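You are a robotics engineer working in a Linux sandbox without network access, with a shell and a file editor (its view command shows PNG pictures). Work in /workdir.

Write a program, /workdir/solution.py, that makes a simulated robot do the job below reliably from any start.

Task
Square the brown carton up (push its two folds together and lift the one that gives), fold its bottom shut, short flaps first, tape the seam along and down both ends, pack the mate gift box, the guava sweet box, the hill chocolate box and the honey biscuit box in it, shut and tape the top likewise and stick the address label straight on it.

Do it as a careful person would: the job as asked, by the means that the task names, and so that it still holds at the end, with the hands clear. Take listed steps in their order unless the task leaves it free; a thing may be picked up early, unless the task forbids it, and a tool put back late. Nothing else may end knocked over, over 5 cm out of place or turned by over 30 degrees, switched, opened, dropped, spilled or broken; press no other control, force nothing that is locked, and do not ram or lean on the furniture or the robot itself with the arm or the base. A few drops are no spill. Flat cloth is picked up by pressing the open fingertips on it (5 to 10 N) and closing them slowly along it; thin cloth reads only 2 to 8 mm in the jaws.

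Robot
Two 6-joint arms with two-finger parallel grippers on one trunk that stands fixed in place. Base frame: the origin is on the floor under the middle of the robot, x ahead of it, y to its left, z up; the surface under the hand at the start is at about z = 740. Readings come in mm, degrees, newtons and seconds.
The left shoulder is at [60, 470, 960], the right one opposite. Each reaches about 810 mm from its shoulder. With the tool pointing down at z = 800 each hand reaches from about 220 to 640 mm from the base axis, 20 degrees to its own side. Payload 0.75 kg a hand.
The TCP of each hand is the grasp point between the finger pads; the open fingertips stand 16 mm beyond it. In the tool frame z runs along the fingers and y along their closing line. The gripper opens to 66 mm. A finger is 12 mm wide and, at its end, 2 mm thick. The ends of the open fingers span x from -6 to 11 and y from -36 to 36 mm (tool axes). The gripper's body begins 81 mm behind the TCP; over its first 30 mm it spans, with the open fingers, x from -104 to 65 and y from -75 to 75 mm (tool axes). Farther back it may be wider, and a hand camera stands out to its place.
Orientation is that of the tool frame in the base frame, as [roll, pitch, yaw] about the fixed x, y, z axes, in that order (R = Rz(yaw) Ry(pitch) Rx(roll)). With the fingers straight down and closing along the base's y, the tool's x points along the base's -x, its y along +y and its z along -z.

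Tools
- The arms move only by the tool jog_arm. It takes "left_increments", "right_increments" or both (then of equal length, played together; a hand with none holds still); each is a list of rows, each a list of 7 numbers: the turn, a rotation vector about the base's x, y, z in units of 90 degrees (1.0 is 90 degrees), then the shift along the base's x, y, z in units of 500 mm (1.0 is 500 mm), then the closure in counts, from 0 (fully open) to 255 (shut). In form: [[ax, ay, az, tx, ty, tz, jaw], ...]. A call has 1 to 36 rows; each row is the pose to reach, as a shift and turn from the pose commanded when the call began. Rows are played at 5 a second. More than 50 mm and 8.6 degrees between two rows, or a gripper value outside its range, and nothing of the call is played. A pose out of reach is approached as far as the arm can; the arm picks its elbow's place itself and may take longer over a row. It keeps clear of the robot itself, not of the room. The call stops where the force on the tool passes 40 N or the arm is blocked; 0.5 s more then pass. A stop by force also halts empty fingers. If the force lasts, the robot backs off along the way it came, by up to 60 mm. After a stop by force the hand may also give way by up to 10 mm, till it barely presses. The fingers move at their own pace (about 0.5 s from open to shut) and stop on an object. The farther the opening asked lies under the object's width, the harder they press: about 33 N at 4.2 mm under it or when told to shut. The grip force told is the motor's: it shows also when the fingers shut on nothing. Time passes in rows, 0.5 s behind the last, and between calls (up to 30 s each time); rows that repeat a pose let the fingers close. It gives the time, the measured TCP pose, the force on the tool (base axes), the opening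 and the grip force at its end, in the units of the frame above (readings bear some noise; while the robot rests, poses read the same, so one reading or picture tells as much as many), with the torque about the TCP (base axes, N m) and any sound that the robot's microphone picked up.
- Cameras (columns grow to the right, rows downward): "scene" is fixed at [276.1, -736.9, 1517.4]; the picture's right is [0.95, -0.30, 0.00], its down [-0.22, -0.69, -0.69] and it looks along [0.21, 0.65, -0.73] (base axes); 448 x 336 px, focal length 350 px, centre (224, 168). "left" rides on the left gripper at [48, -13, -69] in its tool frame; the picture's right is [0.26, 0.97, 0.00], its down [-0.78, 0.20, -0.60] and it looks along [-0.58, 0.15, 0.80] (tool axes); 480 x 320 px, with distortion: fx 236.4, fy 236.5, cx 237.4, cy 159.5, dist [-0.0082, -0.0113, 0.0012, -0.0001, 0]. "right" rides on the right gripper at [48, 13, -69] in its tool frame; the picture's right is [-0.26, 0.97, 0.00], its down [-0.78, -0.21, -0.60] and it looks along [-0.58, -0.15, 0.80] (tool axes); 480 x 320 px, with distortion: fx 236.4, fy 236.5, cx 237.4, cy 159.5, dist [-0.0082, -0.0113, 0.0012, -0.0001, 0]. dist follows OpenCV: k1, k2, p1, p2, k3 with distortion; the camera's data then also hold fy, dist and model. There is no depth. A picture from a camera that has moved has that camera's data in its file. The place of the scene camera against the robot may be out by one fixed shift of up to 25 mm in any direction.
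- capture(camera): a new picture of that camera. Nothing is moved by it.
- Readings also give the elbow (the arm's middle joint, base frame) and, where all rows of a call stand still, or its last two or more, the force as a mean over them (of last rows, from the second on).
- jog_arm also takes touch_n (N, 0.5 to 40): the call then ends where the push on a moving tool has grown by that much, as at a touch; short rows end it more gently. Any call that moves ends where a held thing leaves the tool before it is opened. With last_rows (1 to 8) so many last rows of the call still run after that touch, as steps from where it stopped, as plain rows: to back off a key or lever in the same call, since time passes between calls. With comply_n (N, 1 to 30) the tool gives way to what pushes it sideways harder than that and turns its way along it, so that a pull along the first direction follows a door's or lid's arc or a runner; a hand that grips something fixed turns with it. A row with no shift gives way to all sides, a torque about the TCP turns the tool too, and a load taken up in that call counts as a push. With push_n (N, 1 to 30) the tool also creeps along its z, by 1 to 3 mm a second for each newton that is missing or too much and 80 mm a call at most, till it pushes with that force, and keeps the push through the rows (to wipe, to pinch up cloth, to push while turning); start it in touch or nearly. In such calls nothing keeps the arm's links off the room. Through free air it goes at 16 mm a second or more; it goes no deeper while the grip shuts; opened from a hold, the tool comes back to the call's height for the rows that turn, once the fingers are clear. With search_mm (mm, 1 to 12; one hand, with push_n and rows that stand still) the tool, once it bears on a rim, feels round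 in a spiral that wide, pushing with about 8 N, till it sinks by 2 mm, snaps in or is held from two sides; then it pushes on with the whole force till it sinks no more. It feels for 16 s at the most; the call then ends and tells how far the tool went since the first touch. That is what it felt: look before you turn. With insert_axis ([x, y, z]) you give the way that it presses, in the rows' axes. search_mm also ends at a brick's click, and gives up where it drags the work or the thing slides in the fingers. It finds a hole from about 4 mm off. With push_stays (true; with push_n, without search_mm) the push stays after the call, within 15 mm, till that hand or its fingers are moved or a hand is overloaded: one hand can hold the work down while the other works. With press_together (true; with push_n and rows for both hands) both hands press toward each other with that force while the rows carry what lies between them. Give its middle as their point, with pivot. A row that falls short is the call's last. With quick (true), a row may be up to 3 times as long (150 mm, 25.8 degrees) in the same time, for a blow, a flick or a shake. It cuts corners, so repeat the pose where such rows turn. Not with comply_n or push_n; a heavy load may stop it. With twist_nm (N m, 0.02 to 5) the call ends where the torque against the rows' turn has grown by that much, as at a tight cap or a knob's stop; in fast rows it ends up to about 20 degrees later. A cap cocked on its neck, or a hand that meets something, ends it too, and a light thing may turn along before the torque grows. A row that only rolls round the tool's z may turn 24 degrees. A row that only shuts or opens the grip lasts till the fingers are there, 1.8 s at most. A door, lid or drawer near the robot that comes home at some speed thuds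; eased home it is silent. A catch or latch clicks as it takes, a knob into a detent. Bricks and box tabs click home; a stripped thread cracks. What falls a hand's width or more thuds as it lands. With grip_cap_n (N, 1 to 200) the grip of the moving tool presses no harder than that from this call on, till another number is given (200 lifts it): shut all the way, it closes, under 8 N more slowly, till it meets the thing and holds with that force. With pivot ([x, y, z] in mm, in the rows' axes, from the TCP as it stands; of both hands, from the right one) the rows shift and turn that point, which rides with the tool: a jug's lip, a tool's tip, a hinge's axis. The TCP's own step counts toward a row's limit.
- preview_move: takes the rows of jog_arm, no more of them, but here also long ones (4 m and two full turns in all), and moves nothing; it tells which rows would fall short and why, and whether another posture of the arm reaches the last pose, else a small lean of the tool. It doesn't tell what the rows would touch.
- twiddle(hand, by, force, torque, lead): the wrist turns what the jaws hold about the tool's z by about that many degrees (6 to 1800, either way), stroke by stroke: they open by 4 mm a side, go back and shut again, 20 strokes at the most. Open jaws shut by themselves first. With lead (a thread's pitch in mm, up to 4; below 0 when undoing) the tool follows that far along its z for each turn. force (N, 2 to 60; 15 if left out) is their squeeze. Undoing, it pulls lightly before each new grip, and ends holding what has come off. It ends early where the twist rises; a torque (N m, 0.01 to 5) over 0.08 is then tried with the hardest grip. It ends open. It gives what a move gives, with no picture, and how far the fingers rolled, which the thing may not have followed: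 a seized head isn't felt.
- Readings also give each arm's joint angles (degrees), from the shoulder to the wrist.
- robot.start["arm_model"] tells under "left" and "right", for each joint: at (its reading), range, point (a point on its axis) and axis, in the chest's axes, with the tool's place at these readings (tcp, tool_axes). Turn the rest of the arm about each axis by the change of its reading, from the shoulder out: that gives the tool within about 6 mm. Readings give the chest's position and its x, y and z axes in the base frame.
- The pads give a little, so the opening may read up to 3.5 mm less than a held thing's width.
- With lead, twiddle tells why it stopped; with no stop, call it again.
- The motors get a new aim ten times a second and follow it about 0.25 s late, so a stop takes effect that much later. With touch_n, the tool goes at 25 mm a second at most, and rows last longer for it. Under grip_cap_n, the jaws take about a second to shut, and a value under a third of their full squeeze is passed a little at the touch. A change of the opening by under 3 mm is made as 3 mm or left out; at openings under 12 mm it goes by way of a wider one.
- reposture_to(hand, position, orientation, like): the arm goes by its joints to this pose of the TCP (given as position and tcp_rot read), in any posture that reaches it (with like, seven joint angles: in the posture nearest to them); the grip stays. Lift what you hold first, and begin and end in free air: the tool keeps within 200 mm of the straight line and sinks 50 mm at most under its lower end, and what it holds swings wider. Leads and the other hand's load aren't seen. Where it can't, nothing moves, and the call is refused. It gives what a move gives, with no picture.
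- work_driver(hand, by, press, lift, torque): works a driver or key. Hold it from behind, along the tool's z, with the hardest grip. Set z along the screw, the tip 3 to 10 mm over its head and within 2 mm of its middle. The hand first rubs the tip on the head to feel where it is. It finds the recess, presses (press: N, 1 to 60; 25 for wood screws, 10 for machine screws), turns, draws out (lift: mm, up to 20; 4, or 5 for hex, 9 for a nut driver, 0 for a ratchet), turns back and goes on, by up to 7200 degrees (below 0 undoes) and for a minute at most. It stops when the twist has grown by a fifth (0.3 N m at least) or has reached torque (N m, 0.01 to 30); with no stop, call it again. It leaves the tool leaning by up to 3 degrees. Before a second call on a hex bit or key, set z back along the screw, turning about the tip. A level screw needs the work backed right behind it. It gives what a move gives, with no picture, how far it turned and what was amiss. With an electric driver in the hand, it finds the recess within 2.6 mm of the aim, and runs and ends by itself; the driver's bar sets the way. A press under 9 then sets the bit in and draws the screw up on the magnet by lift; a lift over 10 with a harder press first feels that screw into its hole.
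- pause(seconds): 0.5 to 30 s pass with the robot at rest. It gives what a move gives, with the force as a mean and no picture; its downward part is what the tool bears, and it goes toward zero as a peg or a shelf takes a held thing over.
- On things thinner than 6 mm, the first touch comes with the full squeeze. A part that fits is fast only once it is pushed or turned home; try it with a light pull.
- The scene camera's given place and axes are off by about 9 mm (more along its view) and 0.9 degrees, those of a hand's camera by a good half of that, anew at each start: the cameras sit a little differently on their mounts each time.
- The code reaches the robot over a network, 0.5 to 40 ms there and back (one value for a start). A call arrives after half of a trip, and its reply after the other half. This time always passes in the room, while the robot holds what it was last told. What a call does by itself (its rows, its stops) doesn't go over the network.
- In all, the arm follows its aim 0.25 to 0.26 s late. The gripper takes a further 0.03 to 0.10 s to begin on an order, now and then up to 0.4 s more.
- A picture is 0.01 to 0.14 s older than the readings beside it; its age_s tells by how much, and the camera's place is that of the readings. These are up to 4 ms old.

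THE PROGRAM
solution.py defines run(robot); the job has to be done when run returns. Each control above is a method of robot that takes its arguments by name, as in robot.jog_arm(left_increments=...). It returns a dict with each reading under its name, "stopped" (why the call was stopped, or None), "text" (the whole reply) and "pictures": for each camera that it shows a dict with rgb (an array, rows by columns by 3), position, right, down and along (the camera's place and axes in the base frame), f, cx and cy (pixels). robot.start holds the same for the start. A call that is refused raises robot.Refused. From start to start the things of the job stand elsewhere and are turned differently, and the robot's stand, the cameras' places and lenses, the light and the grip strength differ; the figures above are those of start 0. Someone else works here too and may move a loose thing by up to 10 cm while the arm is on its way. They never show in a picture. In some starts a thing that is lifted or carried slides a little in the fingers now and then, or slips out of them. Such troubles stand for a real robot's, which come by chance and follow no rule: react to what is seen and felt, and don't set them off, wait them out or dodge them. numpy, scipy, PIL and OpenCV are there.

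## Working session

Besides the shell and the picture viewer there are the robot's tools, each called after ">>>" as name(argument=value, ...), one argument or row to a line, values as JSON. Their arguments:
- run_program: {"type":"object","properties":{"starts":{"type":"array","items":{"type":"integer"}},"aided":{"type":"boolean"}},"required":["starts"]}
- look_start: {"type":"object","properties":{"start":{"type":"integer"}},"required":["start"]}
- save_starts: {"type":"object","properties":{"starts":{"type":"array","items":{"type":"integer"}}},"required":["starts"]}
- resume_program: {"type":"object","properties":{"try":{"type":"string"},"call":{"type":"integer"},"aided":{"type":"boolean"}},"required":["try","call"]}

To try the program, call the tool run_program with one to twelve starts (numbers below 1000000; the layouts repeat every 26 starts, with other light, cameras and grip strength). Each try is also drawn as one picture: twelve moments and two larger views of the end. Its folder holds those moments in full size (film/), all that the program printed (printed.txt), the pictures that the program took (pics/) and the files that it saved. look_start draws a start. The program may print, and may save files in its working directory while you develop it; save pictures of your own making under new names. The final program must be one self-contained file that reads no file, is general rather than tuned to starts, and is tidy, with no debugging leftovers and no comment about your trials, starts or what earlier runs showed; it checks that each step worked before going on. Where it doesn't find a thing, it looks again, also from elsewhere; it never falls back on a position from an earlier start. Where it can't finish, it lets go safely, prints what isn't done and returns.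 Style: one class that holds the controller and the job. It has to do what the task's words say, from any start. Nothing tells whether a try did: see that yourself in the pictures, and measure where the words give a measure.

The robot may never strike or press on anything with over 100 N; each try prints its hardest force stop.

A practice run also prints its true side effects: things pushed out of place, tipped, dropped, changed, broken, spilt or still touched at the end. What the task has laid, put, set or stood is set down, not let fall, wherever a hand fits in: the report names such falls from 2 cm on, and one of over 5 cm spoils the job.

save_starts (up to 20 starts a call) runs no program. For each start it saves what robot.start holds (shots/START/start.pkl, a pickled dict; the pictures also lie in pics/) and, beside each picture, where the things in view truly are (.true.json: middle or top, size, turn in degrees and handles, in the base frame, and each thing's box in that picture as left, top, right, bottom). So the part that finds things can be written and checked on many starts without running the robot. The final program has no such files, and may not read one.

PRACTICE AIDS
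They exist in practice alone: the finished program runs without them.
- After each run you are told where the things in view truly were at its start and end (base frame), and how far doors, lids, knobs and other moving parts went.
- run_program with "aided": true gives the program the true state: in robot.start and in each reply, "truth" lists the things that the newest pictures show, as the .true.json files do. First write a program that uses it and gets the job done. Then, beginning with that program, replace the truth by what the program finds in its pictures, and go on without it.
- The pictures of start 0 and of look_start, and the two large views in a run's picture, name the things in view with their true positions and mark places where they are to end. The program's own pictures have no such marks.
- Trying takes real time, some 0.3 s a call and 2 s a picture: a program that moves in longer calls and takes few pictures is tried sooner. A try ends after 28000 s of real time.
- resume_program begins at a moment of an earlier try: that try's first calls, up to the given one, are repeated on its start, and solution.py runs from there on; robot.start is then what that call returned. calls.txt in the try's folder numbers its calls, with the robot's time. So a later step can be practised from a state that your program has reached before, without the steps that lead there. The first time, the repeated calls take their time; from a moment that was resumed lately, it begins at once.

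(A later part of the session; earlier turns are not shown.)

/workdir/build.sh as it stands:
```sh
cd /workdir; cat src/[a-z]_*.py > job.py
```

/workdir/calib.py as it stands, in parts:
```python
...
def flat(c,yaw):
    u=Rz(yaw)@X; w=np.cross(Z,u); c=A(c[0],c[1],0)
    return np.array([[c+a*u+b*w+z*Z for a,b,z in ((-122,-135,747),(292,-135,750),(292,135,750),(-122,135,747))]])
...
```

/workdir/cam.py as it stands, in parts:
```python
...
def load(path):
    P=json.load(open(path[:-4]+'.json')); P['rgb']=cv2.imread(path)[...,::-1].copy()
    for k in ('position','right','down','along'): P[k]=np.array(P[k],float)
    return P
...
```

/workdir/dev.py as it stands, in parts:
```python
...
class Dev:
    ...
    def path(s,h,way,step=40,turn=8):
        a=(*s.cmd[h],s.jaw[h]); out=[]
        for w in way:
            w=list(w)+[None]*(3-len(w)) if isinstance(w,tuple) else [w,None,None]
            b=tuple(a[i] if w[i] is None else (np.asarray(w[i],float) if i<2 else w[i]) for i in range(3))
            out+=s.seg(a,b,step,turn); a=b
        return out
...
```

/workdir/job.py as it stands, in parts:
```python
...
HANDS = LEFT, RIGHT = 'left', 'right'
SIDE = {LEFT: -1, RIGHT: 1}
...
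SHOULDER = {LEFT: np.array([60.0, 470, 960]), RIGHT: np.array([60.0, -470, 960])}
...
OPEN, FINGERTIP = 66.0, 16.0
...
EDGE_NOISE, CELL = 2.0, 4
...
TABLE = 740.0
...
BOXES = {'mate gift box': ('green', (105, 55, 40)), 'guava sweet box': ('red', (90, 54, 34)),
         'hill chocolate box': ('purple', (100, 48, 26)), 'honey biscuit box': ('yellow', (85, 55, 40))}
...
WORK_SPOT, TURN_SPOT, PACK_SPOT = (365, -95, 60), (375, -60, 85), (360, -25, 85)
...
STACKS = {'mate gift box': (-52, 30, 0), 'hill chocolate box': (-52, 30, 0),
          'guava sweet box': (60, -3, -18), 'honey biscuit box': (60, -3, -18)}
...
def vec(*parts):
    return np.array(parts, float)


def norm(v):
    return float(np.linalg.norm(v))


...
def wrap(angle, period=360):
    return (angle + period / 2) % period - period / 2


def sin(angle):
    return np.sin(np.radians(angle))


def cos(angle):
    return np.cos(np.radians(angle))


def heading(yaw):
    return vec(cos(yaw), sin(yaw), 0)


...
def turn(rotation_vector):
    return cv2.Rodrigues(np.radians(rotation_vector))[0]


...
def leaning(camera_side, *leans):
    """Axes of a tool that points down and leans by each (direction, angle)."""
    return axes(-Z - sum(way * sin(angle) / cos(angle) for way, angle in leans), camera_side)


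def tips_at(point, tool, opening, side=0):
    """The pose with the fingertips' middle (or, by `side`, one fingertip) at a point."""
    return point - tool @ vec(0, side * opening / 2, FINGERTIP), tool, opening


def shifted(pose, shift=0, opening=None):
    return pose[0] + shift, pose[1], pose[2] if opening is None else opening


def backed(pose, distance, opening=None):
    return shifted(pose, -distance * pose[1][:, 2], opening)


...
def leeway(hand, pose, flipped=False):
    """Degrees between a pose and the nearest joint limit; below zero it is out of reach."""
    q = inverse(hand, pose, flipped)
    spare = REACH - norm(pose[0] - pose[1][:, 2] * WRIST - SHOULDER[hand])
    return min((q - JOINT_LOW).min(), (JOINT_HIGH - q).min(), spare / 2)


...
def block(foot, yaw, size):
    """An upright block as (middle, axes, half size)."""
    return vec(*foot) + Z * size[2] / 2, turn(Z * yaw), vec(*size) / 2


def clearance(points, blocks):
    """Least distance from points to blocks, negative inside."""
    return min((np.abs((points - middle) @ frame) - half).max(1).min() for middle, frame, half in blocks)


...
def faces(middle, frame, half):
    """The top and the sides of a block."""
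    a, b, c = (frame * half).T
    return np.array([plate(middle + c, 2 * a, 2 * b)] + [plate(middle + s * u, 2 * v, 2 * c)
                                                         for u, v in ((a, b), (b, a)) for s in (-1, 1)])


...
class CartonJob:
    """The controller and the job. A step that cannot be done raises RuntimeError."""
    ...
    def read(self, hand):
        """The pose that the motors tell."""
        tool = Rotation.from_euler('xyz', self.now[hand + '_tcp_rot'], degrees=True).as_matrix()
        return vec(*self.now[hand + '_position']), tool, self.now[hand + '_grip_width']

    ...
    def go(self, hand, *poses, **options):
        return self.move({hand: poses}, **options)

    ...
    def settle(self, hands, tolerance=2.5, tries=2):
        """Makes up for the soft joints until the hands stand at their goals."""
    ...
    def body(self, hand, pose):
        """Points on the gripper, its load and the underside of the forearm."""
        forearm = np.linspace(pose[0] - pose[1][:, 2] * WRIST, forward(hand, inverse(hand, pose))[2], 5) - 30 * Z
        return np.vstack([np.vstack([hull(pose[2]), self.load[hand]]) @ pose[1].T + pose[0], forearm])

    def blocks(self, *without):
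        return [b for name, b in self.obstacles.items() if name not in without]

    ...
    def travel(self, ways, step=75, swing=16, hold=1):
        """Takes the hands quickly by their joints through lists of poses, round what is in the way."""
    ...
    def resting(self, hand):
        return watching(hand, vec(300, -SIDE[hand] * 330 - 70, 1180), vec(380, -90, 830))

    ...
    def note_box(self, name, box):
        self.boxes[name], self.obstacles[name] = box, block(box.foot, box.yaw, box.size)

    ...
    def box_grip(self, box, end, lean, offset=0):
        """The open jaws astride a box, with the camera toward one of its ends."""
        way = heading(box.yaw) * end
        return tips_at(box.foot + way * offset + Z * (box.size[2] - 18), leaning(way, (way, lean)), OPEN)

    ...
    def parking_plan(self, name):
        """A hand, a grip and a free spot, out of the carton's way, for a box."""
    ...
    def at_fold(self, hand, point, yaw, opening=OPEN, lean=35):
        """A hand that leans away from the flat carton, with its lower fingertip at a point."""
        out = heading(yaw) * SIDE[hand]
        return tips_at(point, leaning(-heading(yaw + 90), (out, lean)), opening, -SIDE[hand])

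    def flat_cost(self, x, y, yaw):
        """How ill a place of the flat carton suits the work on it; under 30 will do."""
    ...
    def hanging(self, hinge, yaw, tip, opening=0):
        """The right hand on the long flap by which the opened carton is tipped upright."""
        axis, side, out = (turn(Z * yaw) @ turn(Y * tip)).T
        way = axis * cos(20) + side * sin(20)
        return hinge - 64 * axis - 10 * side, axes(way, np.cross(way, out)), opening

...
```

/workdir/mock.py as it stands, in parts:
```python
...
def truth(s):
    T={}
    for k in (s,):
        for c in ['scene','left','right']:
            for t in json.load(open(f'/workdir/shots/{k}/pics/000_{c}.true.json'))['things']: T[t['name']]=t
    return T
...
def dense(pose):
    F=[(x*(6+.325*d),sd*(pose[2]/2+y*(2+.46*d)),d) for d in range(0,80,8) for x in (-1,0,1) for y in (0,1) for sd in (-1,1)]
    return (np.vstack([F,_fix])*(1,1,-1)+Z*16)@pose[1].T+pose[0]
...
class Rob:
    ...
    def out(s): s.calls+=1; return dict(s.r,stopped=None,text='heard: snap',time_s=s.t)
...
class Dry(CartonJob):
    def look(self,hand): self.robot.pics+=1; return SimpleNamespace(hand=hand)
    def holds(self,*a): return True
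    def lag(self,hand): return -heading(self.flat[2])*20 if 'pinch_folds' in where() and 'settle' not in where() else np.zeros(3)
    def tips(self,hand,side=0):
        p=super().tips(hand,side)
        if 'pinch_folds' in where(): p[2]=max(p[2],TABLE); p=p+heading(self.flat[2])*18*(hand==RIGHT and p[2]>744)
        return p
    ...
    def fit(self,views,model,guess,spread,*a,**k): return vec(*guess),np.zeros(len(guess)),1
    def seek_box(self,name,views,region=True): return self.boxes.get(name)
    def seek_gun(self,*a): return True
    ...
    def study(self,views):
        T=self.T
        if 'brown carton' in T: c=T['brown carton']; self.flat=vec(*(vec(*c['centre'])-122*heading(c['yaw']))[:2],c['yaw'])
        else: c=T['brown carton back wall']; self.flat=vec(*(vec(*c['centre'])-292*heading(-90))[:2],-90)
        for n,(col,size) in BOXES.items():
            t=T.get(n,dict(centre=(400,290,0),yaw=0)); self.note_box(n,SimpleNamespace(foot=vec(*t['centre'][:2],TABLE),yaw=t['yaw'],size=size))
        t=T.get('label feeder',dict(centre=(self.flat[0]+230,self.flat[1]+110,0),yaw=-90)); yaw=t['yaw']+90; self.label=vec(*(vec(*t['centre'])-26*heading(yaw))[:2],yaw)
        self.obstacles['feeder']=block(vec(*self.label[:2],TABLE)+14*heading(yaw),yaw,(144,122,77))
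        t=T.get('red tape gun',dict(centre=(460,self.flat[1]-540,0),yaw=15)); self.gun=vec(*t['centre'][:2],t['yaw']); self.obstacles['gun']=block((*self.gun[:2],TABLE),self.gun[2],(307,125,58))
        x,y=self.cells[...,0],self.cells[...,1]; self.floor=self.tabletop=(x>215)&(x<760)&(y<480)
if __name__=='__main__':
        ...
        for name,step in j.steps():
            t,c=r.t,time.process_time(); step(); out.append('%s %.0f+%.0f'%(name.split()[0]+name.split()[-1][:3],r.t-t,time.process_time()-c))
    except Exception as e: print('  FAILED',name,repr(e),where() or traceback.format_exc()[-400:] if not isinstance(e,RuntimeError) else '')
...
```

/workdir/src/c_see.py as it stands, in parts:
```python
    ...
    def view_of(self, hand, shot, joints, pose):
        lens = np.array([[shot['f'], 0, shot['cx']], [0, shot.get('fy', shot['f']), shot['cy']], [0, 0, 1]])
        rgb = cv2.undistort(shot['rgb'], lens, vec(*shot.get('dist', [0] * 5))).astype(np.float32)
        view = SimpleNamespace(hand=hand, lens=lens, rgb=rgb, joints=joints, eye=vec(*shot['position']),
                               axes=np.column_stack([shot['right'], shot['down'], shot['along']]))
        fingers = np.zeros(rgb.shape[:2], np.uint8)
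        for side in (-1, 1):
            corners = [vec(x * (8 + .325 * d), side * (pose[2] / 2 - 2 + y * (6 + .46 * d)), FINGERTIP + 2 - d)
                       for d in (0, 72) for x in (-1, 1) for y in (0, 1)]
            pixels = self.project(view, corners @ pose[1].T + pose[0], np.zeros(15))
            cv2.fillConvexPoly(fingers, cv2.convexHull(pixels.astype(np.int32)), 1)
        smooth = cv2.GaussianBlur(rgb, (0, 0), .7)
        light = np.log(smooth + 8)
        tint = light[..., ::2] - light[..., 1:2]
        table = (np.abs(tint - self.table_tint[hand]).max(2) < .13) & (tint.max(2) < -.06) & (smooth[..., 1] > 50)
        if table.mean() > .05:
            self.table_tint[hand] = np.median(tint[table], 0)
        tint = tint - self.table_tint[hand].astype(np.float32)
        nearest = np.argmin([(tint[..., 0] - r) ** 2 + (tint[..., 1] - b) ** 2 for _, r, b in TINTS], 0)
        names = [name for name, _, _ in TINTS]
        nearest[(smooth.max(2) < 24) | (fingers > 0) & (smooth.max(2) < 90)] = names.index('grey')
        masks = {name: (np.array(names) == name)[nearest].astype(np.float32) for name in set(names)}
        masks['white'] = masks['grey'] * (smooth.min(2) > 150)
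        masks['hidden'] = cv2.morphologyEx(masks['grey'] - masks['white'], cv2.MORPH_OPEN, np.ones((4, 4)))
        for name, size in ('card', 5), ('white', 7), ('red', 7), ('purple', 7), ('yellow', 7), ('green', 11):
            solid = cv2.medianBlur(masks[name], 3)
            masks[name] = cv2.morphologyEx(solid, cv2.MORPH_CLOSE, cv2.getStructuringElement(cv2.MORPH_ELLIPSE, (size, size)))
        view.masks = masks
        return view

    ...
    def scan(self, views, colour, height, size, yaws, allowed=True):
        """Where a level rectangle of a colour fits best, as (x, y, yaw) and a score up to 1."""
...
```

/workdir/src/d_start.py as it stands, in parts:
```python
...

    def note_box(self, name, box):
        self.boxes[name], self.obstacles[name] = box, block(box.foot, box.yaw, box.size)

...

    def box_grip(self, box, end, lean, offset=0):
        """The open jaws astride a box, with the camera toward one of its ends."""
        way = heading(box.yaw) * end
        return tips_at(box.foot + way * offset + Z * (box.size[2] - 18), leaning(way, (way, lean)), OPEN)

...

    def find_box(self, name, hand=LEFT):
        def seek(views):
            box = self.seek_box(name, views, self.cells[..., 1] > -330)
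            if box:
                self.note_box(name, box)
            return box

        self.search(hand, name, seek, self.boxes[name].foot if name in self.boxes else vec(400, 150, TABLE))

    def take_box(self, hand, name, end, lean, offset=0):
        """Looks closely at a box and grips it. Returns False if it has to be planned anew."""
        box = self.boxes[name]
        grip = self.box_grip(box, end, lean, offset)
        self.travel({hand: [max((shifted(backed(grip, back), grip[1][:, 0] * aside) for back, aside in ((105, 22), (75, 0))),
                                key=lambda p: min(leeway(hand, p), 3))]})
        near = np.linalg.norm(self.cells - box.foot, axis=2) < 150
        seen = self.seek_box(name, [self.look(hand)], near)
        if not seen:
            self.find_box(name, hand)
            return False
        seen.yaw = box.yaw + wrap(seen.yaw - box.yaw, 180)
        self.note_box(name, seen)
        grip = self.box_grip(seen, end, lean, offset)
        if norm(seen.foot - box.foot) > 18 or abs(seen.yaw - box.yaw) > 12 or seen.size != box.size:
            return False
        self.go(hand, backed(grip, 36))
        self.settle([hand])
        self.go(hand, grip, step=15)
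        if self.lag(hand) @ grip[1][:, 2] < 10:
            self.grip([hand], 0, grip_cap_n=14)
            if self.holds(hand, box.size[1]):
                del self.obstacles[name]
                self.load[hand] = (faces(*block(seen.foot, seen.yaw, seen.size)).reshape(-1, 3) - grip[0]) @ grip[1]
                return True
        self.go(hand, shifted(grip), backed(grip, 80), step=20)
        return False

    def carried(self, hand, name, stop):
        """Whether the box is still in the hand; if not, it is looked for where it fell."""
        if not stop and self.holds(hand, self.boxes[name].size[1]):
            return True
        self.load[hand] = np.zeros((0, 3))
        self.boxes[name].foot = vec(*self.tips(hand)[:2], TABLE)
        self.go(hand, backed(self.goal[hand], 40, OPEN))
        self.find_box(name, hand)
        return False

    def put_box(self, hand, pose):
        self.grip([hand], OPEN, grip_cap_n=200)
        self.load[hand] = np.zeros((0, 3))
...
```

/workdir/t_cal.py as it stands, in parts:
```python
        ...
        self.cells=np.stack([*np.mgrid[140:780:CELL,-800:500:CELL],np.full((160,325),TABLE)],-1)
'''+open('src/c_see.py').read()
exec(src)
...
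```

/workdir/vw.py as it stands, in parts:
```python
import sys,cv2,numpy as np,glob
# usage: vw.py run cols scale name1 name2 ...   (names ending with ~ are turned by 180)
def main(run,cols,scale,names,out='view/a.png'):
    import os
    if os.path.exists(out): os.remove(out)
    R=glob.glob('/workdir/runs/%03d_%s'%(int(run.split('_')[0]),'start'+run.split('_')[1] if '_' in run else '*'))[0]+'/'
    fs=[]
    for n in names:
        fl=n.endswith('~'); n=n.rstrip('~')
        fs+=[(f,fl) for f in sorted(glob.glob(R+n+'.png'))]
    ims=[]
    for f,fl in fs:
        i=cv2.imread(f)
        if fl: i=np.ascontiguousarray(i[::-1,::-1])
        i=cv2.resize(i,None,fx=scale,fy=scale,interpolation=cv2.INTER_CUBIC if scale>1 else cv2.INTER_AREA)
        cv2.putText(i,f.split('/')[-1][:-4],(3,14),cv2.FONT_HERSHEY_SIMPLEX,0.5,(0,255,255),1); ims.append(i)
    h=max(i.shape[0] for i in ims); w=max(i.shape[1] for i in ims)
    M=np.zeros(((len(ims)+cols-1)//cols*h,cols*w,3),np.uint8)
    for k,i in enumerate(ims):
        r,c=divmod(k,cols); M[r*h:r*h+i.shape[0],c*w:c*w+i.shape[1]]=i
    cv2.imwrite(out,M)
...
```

>>> run_program(
  starts=[0],
  aided=true,
)

```text
start 0: the program ran to its end; ended at 49 s after 42 calls; force stops 0; side effects: none; picture: runs/073_start0/film.png
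truly, at the start (base frame, mm): brown carton middle [420.0, -165.0, 742.0], turned -90.0 degrees; mate gift box middle [330.0, 25.0, 760.0], turned 0.0 degrees; brown carton inside top [375.0, -165.0, 828.0], turned -90.0 degrees; guava sweet box middle [326.0, 167.0, 757.0], turned 131.0 degrees; hill chocolate box middle [481.0, 93.0, 753.0], turned -162.0 degrees; honey biscuit box middle [497.0, 194.0, 760.0], turned -89.0 degrees; address label middle [590.0, 80.0, 815.0], turned -90.0 degrees; brown carton left bottom flap middle [330.0, -130.0, 749.0], turned to 0.0 degrees (shut 90.0, open 0.0); brown carton front bottom flap middle [326.0, -165.0, 742.0], turned to 0.0 degrees (shut 90.0, open 0.0); brown carton left wall middle [420.0, -130.0, 749.0], turned to 2.0 degrees (shut 90.0, open 0.0); label feeder middle [616.0, 80.0, 777.0], turned -90.0 degrees; brown carton back bottom flap middle [326.0, -335.0, 752.0], turned to 0.0 degrees (shut 90.0, open 0.0); brown carton left top flap middle [510.0, -130.0, 749.0], turned to 0.0 degrees (shut 90.0, open 0.0); brown carton front top flap middle [514.0, -165.0, 742.0], turned to 0.0 degrees (shut 90.0, open 0.0); brown carton back wall middle [420.0, -335.0, 752.0], turned to 178.0 degrees (shut 90.0, open 0.0); brown carton right bottom flap middle [330.0, -370.0, 745.0], turned to -0.0 degrees (shut 90.0, open 0.0)
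truly, at the end (base frame, mm): brown carton middle [420.0, -165.0, 742.0], turned -90.0 degrees; mate gift box middle [390.0, 164.0, 760.0], turned 90.0 degrees; guava sweet box middle [302.0, 164.0, 757.0], turned 90.0 degrees; hill chocolate box middle [460.0, 10.0, 753.0], turned -161.0 degrees; honey biscuit box middle [497.0, 195.0, 760.0], turned -90.0 degrees; address label middle [590.0, 80.0, 815.0], turned -90.0 degrees; red tape gun middle [444.0, -606.0, 769.0], turned 10.0 degrees; brown carton right wall middle [420.0, -370.0, 745.0], turned to 2.0 degrees (shut 90.0, open 0.0); brown carton right bottom flap middle [330.0, -370.0, 745.0], turned to -0.0 degrees (shut 90.0, open 0.0); brown carton back wall middle [420.0, -335.0, 752.0], turned to 178.0 degrees (shut 90.0, open 0.0); brown carton back bottom flap middle [326.0, -335.0, 752.0], turned to 0.0 degrees (shut 90.0, open 0.0); label feeder middle [616.0, 80.0, 777.0], turned -90.0 degrees; brown carton back top flap middle [514.0, -335.0, 752.0], turned to 0.0 degrees (shut 90.0, open 0.0); brown carton left bottom flap middle [330.0, -130.0, 749.0], turned to 0.0 degrees (shut 90.0, open 0.0); brown carton left wall middle [420.0, -130.0, 749.0], turned to 2.0 degrees (shut 90.0, open 0.0); brown carton left top flap middle [510.0, -130.0, 749.0], turned to 0.0 degrees (shut 90.0, open 0.0)
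truly, parts that move: brown carton left bottom flap turns from 90 (shut) to 0 (open) degrees: 0 at the start, 0 to 0 on the way, 0 at the end; brown carton front bottom flap turns from 90 (shut) to 0 (open) degrees: 0 at the start, 0 to 0 on the way, 0 at the end; brown carton left wall turns from 90 (shut) to 0 (open) degrees: 2 at the start, 2 to 2 on the way, 2 at the end; brown carton back bottom flap turns from 90 (shut) to 0 (open) degrees: 0 at the start, 0 to 0 on the way, 0 at the end; brown carton left top flap turns from 90 (shut) to 0 (open) degrees: 0 at the start, 0 to 0 on the way, 0 at the end; brown carton front top flap turns from 90 (shut) to 0 (open) degrees: 0 at the start, 0 to 0 on the way, 0 at the end; brown carton back wall turns from 90 (shut) to 0 (open) degrees: 178 at the start, 178 to 178 on the way, 178 at the end; brown carton right bottom flap turns from 90 (shut) to 0 (open) degrees: -0 at the start, -0 to -0 on the way, -0 at the end
solution.py:3: SyntaxWarning: invalid escape sequence '\d'
  def run(robot): main(robot,last=4,watch=('swing_wall','square_up:\d+$','stand_up:\d+$'))
solution.py:3: SyntaxWarning: invalid escape sequence '\d'
  def run(robot): main(robot,last=4,watch=('swing_wall','square_up:\d+$','stand_up:\d+$'))
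== step 0 find the things: call 0, sim 0, wall 0
== step 1 make room: call 12, sim 8, wall 34
FAILED at call 42 Traceback (most recent call last):
  File "/workdir/devrun.py", line 60, in main
    check(k); say('== step %d %s: call %d, sim %.0f, wall %.0f'%(k,steps[k][0],link.n,j.now['time_s'],time.time()-t0)); steps[k][1]()
                                                                                                                        ~~~~~~~~~~~^^
  File "/workdir/job.py", line 863, in make_room
    raise RuntimeError('a box is in the way and cannot be moved')
RuntimeError: a box is in the way and cannot be moved
```

```bash
cd /workdir; cat > lg.py <<'E'
import sys,glob,re
# lg.py RUN[_START] [first call] [last call]
a=sys.argv[1].split('_'); f=glob.glob('/workdir/runs/%03d_start%s/log.txt'%(int(a[0]),a[1] if len(a)>1 else '*'))[0]
lo=int(sys.argv[2]) if len(sys.argv)>2 else 0; hi=int(sys.argv[3]) if len(sys.argv)>3 else 10**9; n=0
Q=len(sys.argv)>4
for l in open(f):
    m=re.match(r'#(\d+)',l)
    if m: n=int(m.group(1))
    if not lo<=n<=hi: continue
    l=l.rstrip()
    if not Q: l=re.sub(r' q \[[^\]]*\]','',l)
    l=re.sub(r'(-?\d+)\.\d?(?=[ \],])',lambda m:str(round(float(m.group(0)))),l); l=re.sub(r' +',' ',l).replace('[ ','[').replace(' ]',']')
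    l=re.sub(r'\S*>(\w+:\d+>\w+:\d+)',r'\1',l); l=re.sub(r'>(travel|look|follow|settle):\d+',r'>\1',l); l=re.sub(r' back wall \[[^\]]*\]','',l); l=l.replace('rows ','r').replace(' tips','').replace(',','')
    if ' look ' in l: l=l.split('>look')[0]
    print(l[:250])
E
python3 lg.py 73 12
```

```text
#12 look right survey:644
 fit survey:645>study:653 [424 -43 -90] -> [418 -43 -90] sd [3 3 0] agree 0.96
 fit study:659>seek_box:686 [328 28 740 0] -> [327 27 739 0] sd [0 0 1 1] agree 0.85
 fit study:659>seek_box:686 [700 456 740 0] -> [728 465 740 13] sd [3 2 2 2] agree 0.31
 fit study:659>seek_box:686 [324 172 740 130] -> [322 170 741 131] sd [0 0 1 1] agree 0.89
 fit study:659>seek_box:686 [476 100 740 20] -> [479 97 739 19] sd [1 1 1 1] agree 0.70
 fit study:659>seek_box:686 [472 104 740 30] -> [478 96 738 19] sd [1 1 1 1] agree 0.58
 fit study:659>seek_box:686 [492 200 740 90] -> [495 198 740 91] sd [1 1 1 1] agree 0.94
 fit survey:645>study:667 [418 -43 -90 327 27 0 322 170 131 479 97 19 495 198 91] -> [421 -44 -90 329 26 0 325 168 131 480 96 19 497 196 91] sd [3 3 0 2 3 1 3 3 1 3 3 1 3 3 1] agree 0.92
 fit study:671>seek_label:703 [592 84 0] -> [591 83 0] sd [1 0 1] agree 0.66
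 fit study:672>seek_gun:717 [455 -600 12] -> [446 -607 10] sd [0 0 0] agree 0.85
 fit study:672>seek_gun:717 [281 -672 192] -> [270 -674 191] sd [1 1 1] agree 0.70
== step 1 make room: call 12 sim 8 wall 34
#13 t12 take_box:797>travel r5 | l [312 185 860] lag [-2 0 1] F [0 -1 3] w 66.0
#14 look left take_box:800
 fit take_box:800>seek_box:686 [324 168 740 130] -> [324 168 741 131] sd [0 0 1 0] agree 1.00
#15 t14 park:844>take_box:809 r3 | l [325 168 791] lag [-1 -1 1] F [-2 4 2] w 66.0
#16 t15 park:844>take_box:811 r3 | l [324 169 754] lag [0 -1 2] F [1 0 2] w 66.0
#17 t16 park:844>take_box:813 r1 | l [323 170 753] lag [2 -2 3] F [0 1 2] w 53.2
#18 t18 park:846>travel r5 | l [300 167 812] lag [0 -2 4] F [4 -5 -4] w 53.2
#19 t19 make_room:860><genexpr>:860>park:847 r4 | l [300 166 753] lag [0 -1 1] F [0 1 5] w 53.2
#20 t21 park:848>put_box:832 r1 | l [300 167 753] lag [0 -2 1] F [0 0 0] w 66.0
#21 t22 make_room:860><genexpr>:860>park:849 r3 | l [300 166 814] lag [0 0 2] F [-1 0 -4] w 66.0
#22 t24 take_box:797>travel r6 | l [482 97 822] lag [-1 -2 1] F [-8 6 1] w 66.0
#23 look left take_box:800
 fit take_box:800>seek_box:686 [480 96 740 20] -> [480 96 740 18] sd [1 0 1 0] agree 0.97
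#24 t25 park:844>take_box:809 r2 | l [482 97 784] lag [-1 -1 0] F [1 -1 2] w 66.0
#25 t26 park:844>take_box:811 r3 | l [481 97 747] lag [-1 -2 1] F [0 0 2] w 66.0
#26 t30 park:844>take_box:813 r1 | l [480 99 742] lag [1 -4 6] F [-2 2 1] w 0.0
#27 t32 park:844>take_box:818 r6 | l [482 97 825] lag [-2 -2 3] F [0 0 -3] w 66.0
#28 t33 take_box:797>travel r2 | l [482 97 821] lag [-2 -2 2] F [0 -1 2] w 66.0
#29 look left take_box:800
 fit take_box:800>seek_box:686 [460 16 740 20] -> [459 11 739 20] sd [0 1 1 1] agree 0.71
 fit take_box:800>seek_box:686 [468 40 740 20] -> [474 39 740 16] sd [1 2 2 1] agree 0.22
#30 t34 take_box:797>travel r4 | l [350 24 865] lag [2 2 2] F [6 -11 -1] w 66.0
#31 look left take_box:800
 fit take_box:800>seek_box:686 [328 24 740 0] -> [330 27 741 0] sd [0 0 1 0] agree 0.95
#32 t35 park:844>take_box:809 r3 | l [330 28 798] lag [0 -1 0] F [1 -1 2] w 66.0
#33 t36 park:844>take_box:811 r3 | l [330 28 761] lag [0 -1 1] F [1 1 3] w 66.0
#34 t38 park:844>take_box:813 r1 | l [329 28 759] lag [1 -1 3] F [-1 3 2] w 54.2
#35 t40 park:846>travel r9 | l [389 166 819] lag [0 -1 3] F [6 -6 -3] w 54.2
#36 t42 make_room:860><genexpr>:860>park:847 r4 | l [389 166 759] lag [1 -1 1] F [1 0 4] w 54.3
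#37 t43 park:848>put_box:832 r1 | l [388 167 759] lag [2 -2 1] F [-2 2 1] w 66.0
#38 t44 make_room:860><genexpr>:860>park:849 r3 | l [391 165 820] lag [-1 0 2] F [1 -1 -5] w 66.0
#39 t47 take_box:797>travel r9 | l [380 -17 815] lag [1 1 2] F [-4 11 2] w 66.0
#40 look left take_box:800
#41 t49 repose:463>travel r7 | l [373 132 1055] lag [0 -2 4] F [2 -2 -1] w 66.0
 T bbf 0 btf 0 bw 178 lbf 0 ltf 0 lw 2 rbf -0 rw 2
#42 look left search:736
 fit seek:786>seek_box:686 [456 12 740 20] -> [460 12 740 21] sd [1 1 2 1] agree 0.85
 fit seek:786>seek_box:686 [452 20 740 30] -> [459 14 740 22] sd [1 1 2 2] agree 0.77
FAILED at call 42 Traceback (most recent call last):
 File "/workdir/devrun.py" line 60 in main
 check(k); say('== step %d %s: call %d sim %.0f wall %.0f'%(ksteps[k][0]link.nj.now['time_s']time.time()-t0)); steps[k][1]()
 ~~~~~~~~~~~^^
 File "/workdir/job.py" line 863 in make_room
 raise RuntimeError('a box is in the way and cannot be moved')
RuntimeError: a box is in the way and cannot be moved
```

```bash
cd /workdir; cat > vv.py <<'E'
import sys,glob,pickle,cv2
# vv.py RUN[_START] n n n : writes the raw views as rNNN.png
a=sys.argv[1].split('_'); d=glob.glob('/workdir/runs/%03d_start%s/'%(int(a[0]),a[1] if len(a)>1 else '*'))[0]
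for n in sys.argv[2:]:
    v=pickle.load(open(d+'v%03d.pkl'%int(n),'rb')); cv2.imwrite(d+'r%03d.png'%int(n),cv2.resize(v['shot']['rgb'][...,::-1],None,fx=1.5,fy=1.5))
E
python3 vv.py 73 40; python3 vw.py 73 4 0.55 f023 f029 r040 f042; cat > /tmp/t2.py <<'E'
import sys; sys.path.insert(0,'/workdir')
from mock import *
j=CartonJob.__new__(CartonJob); j.__dict__.update(pickle.load(open('runs/073_start0/ck01.pkl','rb'))[1])
for n,(x,y,a) in zip(BOXES,((390,165,90),(302,165,90),(460,12,21),(497,196,91))): j.note_box(n,SimpleNamespace(foot=vec(x,y,TABLE),yaw=a,size=BOXES[n][1]))
n='hill chocolate box'; box=j.boxes[n]; blocks=j.blocks(n,'table')
for lean in (0,15,-15,28,-25,38):
    print(lean,[(h,end,round(min(leeway(h,p) for p in (g,backed(g,60),shifted(g,70*Z)))),round(clearance(j.body(h,g),blocks))) for h in HANDS for end in (1,-1) for g in [j.box_grip(box,end,lean)]])
print(j.parking_plan(n))
E
python3 /tmp/t2.py
```

```text
0 [('left', 1, -22, 13), ('left', -1, -22, 39), ('right', 1, -22, 13), ('right', -1, -22, 39)]
15 [('left', 1, -24, 1), ('left', -1, -2, 43), ('right', 1, -51, 1), ('right', -1, 4, 43)]
-15 [('left', 1, -2, 26), ('left', -1, -24, 7), ('right', 1, 4, 26), ('right', -1, -51, 7)]
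28 [('left', 1, -37, -9), ('left', -1, 3, 48), ('right', 1, -76, -9), ('right', -1, 16, 48)]
-25 [('left', 1, 2, 35), ('left', -1, -34, -19), ('right', 1, 14, 35), ('right', -1, -71, -19)]
38 [('left', 1, -48, -14), ('left', -1, 5, 46), ('right', 1, -94, -14), ('right', -1, 18, 46)]
None
```

View /workdir/view/a.png

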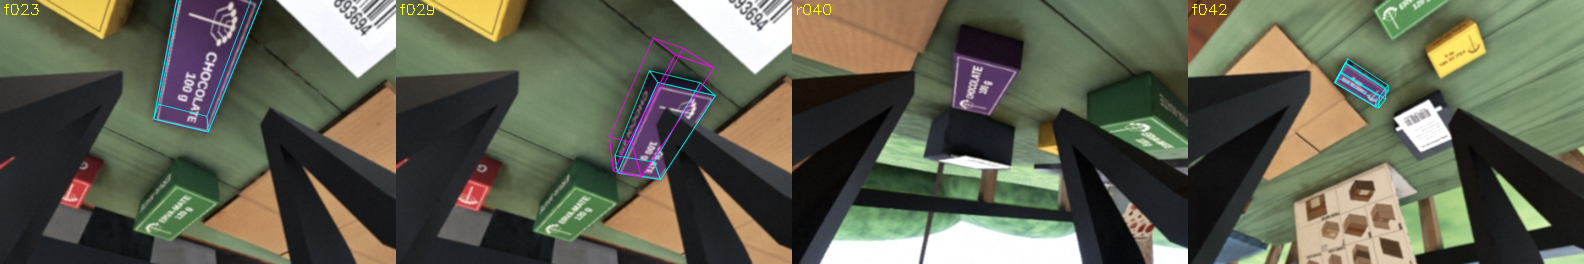

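```bash
cd /workdir; python3 - <<'E'
c=open('src/c_see.py').read()
c=c.replace('''        smooth = cv2.GaussianBlur(rgb, (0, 0), .7)
''','''        scene = rgb[..., 1][(fingers == 0) & (rgb.min(2) < 190)]
        smooth = cv2.GaussianBlur(rgb, (0, 0), .7) * np.float32(np.clip(105 / np.median(scene), 1, 2.5))
''')
open('src/c_see.py','w').write(c)
d=open('src/d_start.py').read()
i,j=d.index("    def seek_box("),d.index("    def note_box(")
d=d[:i]+'''    def seek_box(self, name, views, region=True, expected=None):
        """Looks for a box on the table: where it is expected, else anywhere, lying flat or on its side."""
        colour, (length, width, height) = BOXES[name]
        best = None, .62
        tries = [(expected.size, 0, (*expected.foot[:2], expected.yaw))] if expected else []
        for size, handicap, place in tries + [((length, width, height), 0, None), ((length, height, width), .12, None)]:
            if place is None:
                place, score = self.scan(views, colour, size[2], size[:2], range(0, 180, 10), self.tabletop & region)
                if score < .4:
                    continue
            values, doubt, agree = self.fit(views, lambda v: [(colour, faces(*block(v[:3], v[3], size)))],
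                                            (*place[:2], TABLE, place[2]), (20, 20, 1.5, 10))
            if agree - handicap > best[1] and doubt[:2].max() < 6:
                best = SimpleNamespace(foot=vec(*values[:2], TABLE), yaw=values[3], size=size), agree - handicap
            if best[1] > .8:
                break
        return best[0]

'''+d[j:]
i,j=d.index("    def box_grip("),d.index("    def find_box(")
d=d[:i]+'''    def box_grip(self, box, end, lean, offset=0, tilt=0):
        """The open jaws astride a box, with the camera toward one of its ends."""
        way = heading(box.yaw) * end
        height = max(box.size[2] - 18, 6 + OPEN / 2 * sin(abs(tilt)))
        return tips_at(box.foot + way * offset + Z * height, turn(way * tilt) @ leaning(way, (way, lean)), OPEN)

    def free_grip(self, hand, blocks, *grip):
        """Such a grip that the hand can reach, tilted sideways as little as it must be; else None."""
        for tilt in 0, 9, -9, 17, -17:
            pose = self.box_grip(*grip, tilt)
            if (all(leeway(hand, p) > 5 for p in (pose, backed(pose, 60), shifted(pose, 60 * Z)))
                    and all(clearance(self.body(hand, p), blocks) > 5 for p in (pose, backed(pose, 60)))):
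                return pose
        return None

    def packing_ends(self, name, box):
        """The ends of a box with which the left hand can take it as it must for packing."""
        blocks = self.blocks(name, 'table', 'carton') + [block((*PACK_SPOT[:2], TABLE), PACK_SPOT[2], (200, 265, 195))]
        return [end for end in (1, -1) if self.free_grip(LEFT, blocks, box, end, *STACKS[name][1:])]

    def well_placed(self, name, box):
        lowest = faces(*block(box.foot, box.yaw, box.size))[..., 1].min()
        return lowest > max(105, self.flat[1] + 85) and bool(self.packing_ends(name, box))

    def parking_plan(self, name, hand, suits, span):
        """A grip on a box, a free spot in a span of y that suits it, and the pose there."""
        box, blocks = self.boxes[name], self.blocks(name, 'table')
        grips = [(end, lean) for lean in (0, 15, -15, 28, -25, 38) for end in (1, -1)
                 if self.free_grip(hand, blocks, box, end, lean, 0)][:3]
        rim = np.array([(a, b, 0) for a in np.linspace(-.5, .5, 5) for b in (-.5, 0, .5)]) * box.size
        floor = cv2.erode(self.floor.astype(np.uint8), np.ones((7, 7)))
        spots = sorted(itertools.product(range(240, 640, 15), range(*span, 15), range(0, 180, 15)),
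                       key=lambda s: s[1] + .3 * s[0] + .4 * abs(s[2] - 90))
        for gap, (x, y, yaw) in itertools.product((34, 24), spots if grips else ()):
            points = rim @ turn(Z * yaw).T + (x, y, TABLE + 10)
            cells = np.round((points - self.cells[0, 0])[:, :2] / CELL).astype(int)
            if (norm(vec(x, y, 0) - SHOULDER[hand] * (1, 1, 0)) > 720 or clearance(points, blocks) < gap
                    or not floor[tuple(np.minimum(cells, np.array(floor.shape) - 1).T)].all()):
                continue
            spot = SimpleNamespace(foot=vec(x, y, TABLE), yaw=yaw, size=box.size)
            for (end, lean), way in itertools.product(grips, (1, -1)) if suits(spot) else ():
                if place := self.free_grip(hand, blocks, spot, way, lean, 0):
                    return end, lean, spot, shifted(place, 0, 0)
        return None

'''+d[j:]
i=d.index("    def take_box(")
d=d[:i]+'''    def take_box(self, hand, name, end, lean, offset=0):
        """Looks closely at a box and grips it. Returns False if it has to be planned anew."""
        box, blocks = self.boxes[name], self.blocks(name, 'table')
        grip = self.free_grip(hand, blocks, box, end, lean, offset) or self.box_grip(box, end, lean, offset)
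        self.travel({hand: [max((shifted(backed(grip, back), grip[1][:, 0] * aside) for back, aside in ((105, 22), (75, 0))),
                                key=lambda p: min(leeway(hand, p), 3))]})
        seen = self.seek_box(name, [self.look(hand)], np.linalg.norm(self.cells - box.foot, axis=2) < 150, box)
        if not seen:
            self.find_box(name, hand)
            return False
        seen.yaw = box.yaw + wrap(seen.yaw - box.yaw, 180)
        self.note_box(name, seen)
        if norm(seen.foot - box.foot) > 14 or abs(seen.yaw - box.yaw) > 10 or seen.size != box.size:
            return False
        twist = turn(Z * (seen.yaw - box.yaw))
        grip = seen.foot + twist @ (grip[0] - box.foot), twist @ grip[1], OPEN
        self.go(hand, backed(grip, 36))
        self.settle([hand])
        self.go(hand, grip, step=15)
        if self.lag(hand) @ grip[1][:, 2] < 9:
            self.grip([hand], 0, grip_cap_n=14)
            if self.holds(hand, box.size[1]):
                upright = self.box_grip(seen, end, lean, offset)
                corners = faces(*self.obstacles.pop(name)).reshape(-1, 3)
                self.load[hand] = (corners - upright[0]) @ upright[1]
                return True
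        self.go(hand, grip, backed(grip, 70), step=20, grip_cap_n=200)
        return False

    def carried(self, hand, name, stop):
        """Whether the box is still in the hand; if not, it is looked for where it fell."""
        if not stop and self.holds(hand, self.boxes[name].size[1]):
            return True
        self.load[hand] = np.zeros((0, 3))
        self.boxes[name].foot = vec(*self.tips(hand)[:2], TABLE)
        self.go(hand, backed(self.goal[hand], 40, OPEN), grip_cap_n=200)
        self.find_box(name, hand)
        return False

    def put_box(self, hand):
        self.grip([hand], OPEN, grip_cap_n=200)
        self.load[hand] = np.zeros((0, 3))

    def park(self, name, relay):
        """Tries to move a box out of the carton's way or, as a relay, to where the left hand reaches it well.

        Returns False if there is no way to."""
        def handy(spot):
            return any(self.free_grip(LEFT, self.blocks(name, 'table'), spot, end, 0, 0) for end in (1, -1))

        hand = RIGHT if relay else LEFT
        plan = (self.parking_plan(name, hand, handy, (-90, 200)) if relay else
                self.parking_plan(name, hand, lambda spot: self.well_placed(name, spot), (150, 460)))
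        if not plan:
            return False
        end, lean, spot, place = plan
        other = LEFT if relay else RIGHT
        if relay or self.goal[RIGHT][0][1] > -250:
            self.travel({other: [shifted(self.resting(other), -SIDE[other] * 120 * Y)]})
        if self.take_box(hand, name, end, lean):
            stop = self.travel({hand: [shifted(self.goal[hand], 60 * Z), shifted(place, 60 * Z)]}, step=55, swing=14, hold=0)
            if self.carried(hand, name, stop) and self.carried(hand, name, self.go(hand, shifted(place, -2 * Z), step=20)):
                self.put_box(hand)
                self.go(hand, backed(place, 60, OPEN))
                self.note_box(name, spot)
        return True

    def make_room(self):
        """Moves the boxes that lie where the carton will be worked on."""
        for name in BOXES:
            if name not in self.boxes:
                self.find_box(name)
        for _ in range(14):
            astray = sorted((n for n in BOXES if not self.well_placed(n, self.boxes[n])), key=lambda n: -self.boxes[n].foot[1])
            if not any(self.park(name, relay) for relay in (False, True) for name in astray):
                break
        if min(box.foot[1] for box in self.boxes.values()) < 120:
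            raise RuntimeError('a box is in the way and cannot be moved')

'''
open('src/d_start.py','w').write(d)
m=open('mock.py').read()
m=m.replace("def seek_box(self,name,views,region=True)","def seek_box(self,name,views,*a)").replace("self.floor=self.tabletop=(x>215)&(x<760)&(y<480)","self.tabletop=(x>215)&(x<760)&(y<480); self.floor=self.tabletop&((self.cells-vec(*self.flat[:2],TABLE))@heading(self.flat[2])<0)")
m=m.replace("out.append('%s %.0f+%.0f'","name=='make room' and print('   ',[(*b.foot[:2].astype(int).tolist(),int(b.yaw),j.well_placed(k,b)) for k,b in j.boxes.items()]); name=='place' and print('    flat',j.flat,round(j.flat_cost(*j.flat))); out.append('%s %.0f+%.0f'")
open('mock.py','w').write(m)
E
sh build.sh; cat > /tmp/t3.py <<'E'
import sys; sys.path.insert(0,'/workdir')
from mock import *
j=CartonJob.__new__(CartonJob); j.__dict__.update(pickle.load(open('runs/073_start0/ck01.pkl','rb'))[1])
v=pickle.load(open('runs/073_start0/v040.pkl','rb')); V=j.view_of(v['hand'],v['shot'],v['joints'],v['pose'])
print(j.seek_box('hill chocolate box',[V],True,SimpleNamespace(foot=vec(459,11,740),yaw=20,size=(100,48,26))),j.seek_box('hill chocolate box',[V]))
E
python3 /tmp/t3.py; nproc; seq 0 25 | xargs -P 4 -I{} sh -c 'python3 mock.py {} > /tmp/m{}.txt'; for i in $(seq 0 25); do grep -v "fold_long\|put_box\|right gun" /tmp/m$i.txt | cut -c1-130 | sed 's/findthi.*makeroo/makeroo/; s/; squareup.*//' | tr '\n' ' ' | tr -s ' '; echo; done
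```

```text
None None
2
start 0 make_room:875>park:862 left table -1 [258. 286. 764.] [(405, 255, 90, True), (326, 167, 131, True), (255, 285, 90, True), (497, 194, -89, True)] flat [405. 0. -90.] 14 t 121 calls 81 pics 20 makeroo 20+0; placepla 8+0 
start 1 FAILED make room RuntimeError('a box is in the way and cannot be moved') t 19 calls 12 pics 9 findthi 8+0 
start 2 make_room:875>park:862 left table -1 [256. 162. 772.] [(345, 165, 90, True), (255, 165, 90, True), (400, 290, 0, True), (435, 150, 90, True)] flat [389. 20. -90.] 16 t 134 calls 89 pics 21 makeroo 32+0; placepla 8+0 
start 3 make_room:875>park:862 left table -6 [257. 163. 767.] [(435, 165, 90, True), (255, 165, 90, True), (525, 165, 90, True), (345, 150, 90, True)] flat [405. 20. -90.] 0 t 144 calls 97 pics 22 makeroo 42+1; placepla 9+0 
start 4 make_room:875>park:862 left table -6 [258. 166. 767.] [(600, 195, 90, True), (255, 165, 90, True), (510, 180, 90, True), (406, 173, -2, True)] flat [405. -30. -90.] 91 t 136 calls 89 pics 21 makeroo 35+1; placepla 8+0 
start 5 [(420, 165, 90, True), (477, 296, -6, True), (570, 210, 30, True), (307, 262, 112, True)] flat [405. 20. -90.] 0 t 130 calls 89 pics 21 makeroo 30+0; placepla 8+0 
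start 6 make_room:875>park:862 left table -5 [259. 164. 768.] [(345, 165, 90, True), (255, 165, 90, True), (555, 165, 90, True), (456, 152, 101, True)] flat [405. 20. -90.] 95 t 133 calls 89 pics 21 makeroo 32+0; placepla 8+0 
start 7 make_room:875>park:862 left table -1 [259. 244. 763.] [(555, 180, 90, True), (358, 186, -2, True), (255, 240, 90, True), (465, 150, 90, True)] flat [405. 20. -90.] 0 t 132 calls 89 pics 21 makeroo 30+0; placepla 8+0 
start 8 make_room:875>park:862 left table -7 [257. 149. 772.] [(510, 165, 90, True), (387, 151, 157, True), (615, 165, 90, True), (255, 150, 90, True)] flat [405. 20. -90.] 95 t 150 calls 99 pics 22 makeroo 48+1; placepla 9+0 
start 9 make_room:875>park:862 left table -2 [259. 180. 763.] [(255, 330, 90, True), (378, 274, -16, True), (255, 180, 90, True), (369, 173, -35, True)] flat [405. 20. -90.] 0 t 121 calls 81 pics 20 makeroo 21+0; placepla 8+0 
start 10 make_room:875>park:862 left table -1 [269. 210. 775.] FAILED make room RuntimeError('a box is in the way and cannot be moved') t 29 calls 20 pics 10 findthi 8+0 
start 11 make_room:875>park:862 left table -4 [257. 332. 775.] [(255, 330, 90, True), (341, 250, -101, True), (435, 165, 105, True), (518, 261, -157, True)] flat [405. 50. -90.] 0 t 121 calls 81 pics 20 makeroo 20+0; placepla 8+0 
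start 12 [(285, 150, 0, True), (299, 292, 13, True), (450, 180, 90, True), (495, 317, 56, True)] flat [405. 60. -90.] 8 t 123 calls 81 pics 20 makeroo 21+0; placepla 9+0 
start 13 make_room:875>park:862 left table -4 [258. 376. 775.] [(255, 375, 90, True), (309, 264, -138, True), (495, 210, 45, True), (434, 314, -30, True)] flat [381. 60. -90.] 61 t 122 calls 81 pics 20 makeroo 21+0; placepla 8+0 
start 14 make_room:875>park:862 left table 0 [257. 302. 764.] [(345, 300, 90, True), (323, 180, 4, True), (255, 315, 90, True), (505, 211, 21, True)] flat [405. 20. -90.] 0 t 132 calls 89 pics 21 makeroo 31+1; placepla 8+0 
start 15 make_room:875>park:862 left table -1 [255. 146. 779.] [(435, 165, 90, True), (400, 290, 0, True), (345, 165, 90, True), (255, 150, 90, True)] flat [397. 20. -90.] 8 t 134 calls 89 pics 21 makeroo 33+0; placepla 8+0 
start 16 make_room:875>park:862 left table -2 [255. 224. 777.] [(255, 225, 90, True), (417, 314, -87, True), (255, 375, 90, True), (365, 225, 0, True)] flat [381. 60. -90.] 71 t 124 calls 81 pics 20 makeroo 22+1; placepla 8+0 
start 17 make_room:875>park:862 left table -4 [259. 164. 769.] [(345, 270, 90, True), (255, 165, 90, True), (555, 165, 90, True), (446, 164, 9, True)] flat [405. 20. -90.] 95 t 132 calls 89 pics 21 makeroo 31+1; placepla 8+0 
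start 18 make_room:875>park:861>travel:455 left feeder -2 [446. 134. 850.] make_room:875>park:862 left table -2 [418. 148. 777.] [(255, 300, 90, True), (318, 157, 76, True), (510, 225, 90, True), (420, 150, 90, True)] flat [405. 0. -90.] 14 t 134 calls 89 pics 21 makeroo 33+1; placepla 8+0 
start 19 make_room:875>park:862 left table -6 [258. 166. 772.] [(255, 165, 90, True), (555, 165, 90, True), (373, 202, 66, True), (465, 150, 90, True)] flat [381. 30. -90.] 70 t 131 calls 89 pics 21 makeroo 30+0; placepla 9+0 
start 20 make_room:875>park:862 left table -5 [257. 347. 774.] [(255, 345, 90, True), (326, 238, -137, True), (405, 150, 165, True), (458, 236, -9, True)] flat [405. 20. -90.] 0 t 123 calls 81 pics 20 makeroo 22+0; placepla 8+0 
start 21 make_room:875>park:860>take_box:819 left feeder 0 [450. 102. 779.] [(345, 330, 90, True), (327, 191, 104, True), (255, 315, 90, True), (475, 276, -139, True)] flat [405. 20. -90.] 8 t 123 calls 81 pics 20 makeroo 22+1; placepla 8+0 
start 22 make_room:875>park:862 left table -4 [259. 165. 769.] make_room:875>park:861>travel:455 left feeder 0 [424. 48. 839.] [(630, 180, 90, True), (255, 165, 90, True), (540, 180, 90, True), (412, 209, -40, True)] flat [405. 40. -90.] 95 t 136 calls 89 pics 21 makeroo 34+1; placepla 9+0 
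start 23 [(300, 180, 15, True), (255, 266, 22, True), (375, 315, 75, True), (455, 224, -26, True)] flat [381. 60. -90.] 40 t 122 calls 81 pics 20 makeroo 20+0; placepla 8+0 
start 24 [(345, 165, 90, True), (335, 355, -62, True), (255, 225, 90, True), (459, 270, 76, True)] flat [405. 40. -90.] 8 t 122 calls 81 pics 20 makeroo 21+0; placepla 8+0 
start 25 make_room:875>park:862 left table -5 [256. 164. 768.] [(255, 300, 90, True), (255, 165, 90, True), (345, 345, 90, True), (425, 213, 172, True)] flat [405. 20. -90.] 0 t 146 calls 99 pics 22 makeroo 45+1; placepla 8+0 
```

```bash
cd /workdir; cat > /tmp/t4.py <<'E'
import sys; sys.path.insert(0,'/workdir')
from mock import *
for s,n in ((1,'mate gift box'),(10,'hill chocolate box')):
    r=Rob(s); j=Dry(r); r.j=j; j.T=truth(s); j.study(None); box=j.boxes[n]; print(s,box,j.flat,j.label)
    for h in HANDS:
      for end in (1,-1):
        print(h,end,[(lean,tilt,round(min(leeway(h,p) for p in (g,backed(g,60),shifted(g,60*Z)))),round(clearance(j.body(h,g),j.blocks(n,'table')))) for lean in (0,15,28,38,48) for tilt in [max((0,17,-17),key=lambda t:leeway(h,j.box_grip(box,end,lean,0,t)))] for g in [j.box_grip(box,end,lean,0,tilt)]])
r=Rob(13); j=Dry(r); r.j=j; j.T=truth(13); j.study(None)
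for x in (360,375,390,405,420,435):
    out=[]
    for y in (-80,-60,-40,-20,0,30,60):
        fold=vec(x,y,TABLE); u=-Y; foot=fold+250*u
        L=min(leeway(LEFT,p) for p in (j.at_fold(LEFT,fold-10*u+75*Z,-90),j.at_fold(LEFT,fold,-90,0,30)))
        R=min(leeway(RIGHT,j.at_fold(RIGHT,foot+rr*(u*cos(a)+Z*sin(a)),-90)) for a,rr in ((0,174),(25,190),(90,215),(135,157)))
        H=fold+(45+122+56)*u-50*X+167*Z; ps=[backed(j.hanging(H+up*Z,0,12,66),52) for up in (110,-12)]+[j.hanging(H,0,4)]
        out.append((round(L),round(R),round(min(leeway(RIGHT,p) for p in ps)),round(min(clearance(dense(p),[j.obstacles['stand']]) for p in ps))))
    print(x,out)
E
python3 /tmp/t4.py; cat >> /tmp/t3.py <<'E'
m=V.masks; im=np.hstack([np.uint8(np.clip(V.rgb[...,::-1]*2,0,255)),np.uint8(np.dstack([m['purple'],m['table'],m['hidden']])*255)]); cv2.imwrite('view/a.png',im); print(V.rgb[60:130:20,235:250:7].round(),j.table_tint,np.median(V.rgb[...,1]))
E
python3 /tmp/t3.py
```

```text
1 namespace(foot=array([477.,  21., 740.]), yaw=-14.0, size=(105, 55, 40)) [348. -63. -99.] [552.  47.   0.]
left 1 [(0, -17, 3, -21), (15, -17, -26, -30), (28, -17, -53, -35), (38, -17, -72, -32), (48, -17, -91, -32)]
left -1 [(0, 17, 3, -21), (15, 17, 20, -8), (28, 17, 24, 3), (38, 17, 25, 4), (48, 17, 24, 5)]
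right 1 [(0, 17, -1, -7), (15, 17, -22, -15), (28, 17, -33, -20), (38, 17, -48, -27), (48, 17, -64, -32)]
right -1 [(0, -17, -1, -7), (15, -17, 11, 1), (28, -17, 13, 4), (38, -17, 12, 5), (48, -17, 9, 5)]
10 namespace(foot=array([590., -94., 740.]), yaw=-45.0, size=(100, 48, 26)) [316. -70. -60.] [577.  73.  19.]
left 1 [(0, 0, -93, 42), (15, 0, -129, 60), (28, 0, -157, 69), (38, 0, -177, 81), (48, -17, -195, 69)]
left -1 [(0, 0, -93, 24), (15, 0, -65, 8), (28, 0, -42, 1), (38, 0, -26, -2), (48, 0, -22, -10)]
right 1 [(0, 17, -1, 52), (15, 17, -16, 70), (28, 17, -22, 81), (38, 17, -25, 82), (48, 17, -38, 83)]
right -1 [(0, -17, -1, 35), (15, -17, 3, 16), (28, -17, 2, 12), (38, -17, -1, 10), (48, -17, -13, 6)]
360 [(15, 43, 2, 8), (18, 44, 6, 8), (21, 45, 9, 8), (24, 45, 13, 8), (26, 46, 17, 8), (29, 46, 22, 8), (31, 46, 28, 8)]
375 [(14, 42, 1, 8), (17, 43, 5, 8), (20, 43, 8, 8), (22, 44, 12, 8), (24, 44, 16, 8), (27, 44, 22, 8), (30, 45, 28, 8)]
390 [(12, 41, 0, 9), (15, 41, 4, 9), (18, 42, 8, 9), (21, 42, 12, 9), (23, 43, 16, 9), (26, 43, 22, 9), (29, 43, 28, 9)]
405 [(10, 39, 0, 10), (13, 40, 4, 10), (16, 40, 8, 10), (19, 41, 12, 10), (21, 41, 16, 10), (25, 42, 21, 10), (27, 42, 27, 10)]
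420 [(7, 38, 0, 11), (11, 38, 4, 11), (14, 39, 8, 11), (17, 39, 12, 11), (20, 40, 16, 11), (23, 40, 22, 11), (26, 40, 28, 11)]
435 [(4, 36, 1, 20), (9, 37, 5, 20), (12, 37, 9, 20), (15, 38, 12, 20), (18, 38, 16, 20), (21, 38, 22, 20), (24, 38, 28, 20)]
None None
[[[ 24.  14.  25.]
  [ 22.  13.  24.]
  [ 25.  14.  25.]]

 [[ 82.  53.  95.]
  [126. 100. 132.]
  [125.  97. 132.]]

 [[187. 169. 184.]
  [167. 147. 169.]
  [ 85.  55.  97.]]

 [[ 88.  58. 102.]
  [ 86.  55.  99.]
  [158. 134. 161.]]] {'left': array([-0., -0.], dtype=float32), 'right': array([-0., -0.], dtype=float32)} 87.0
```

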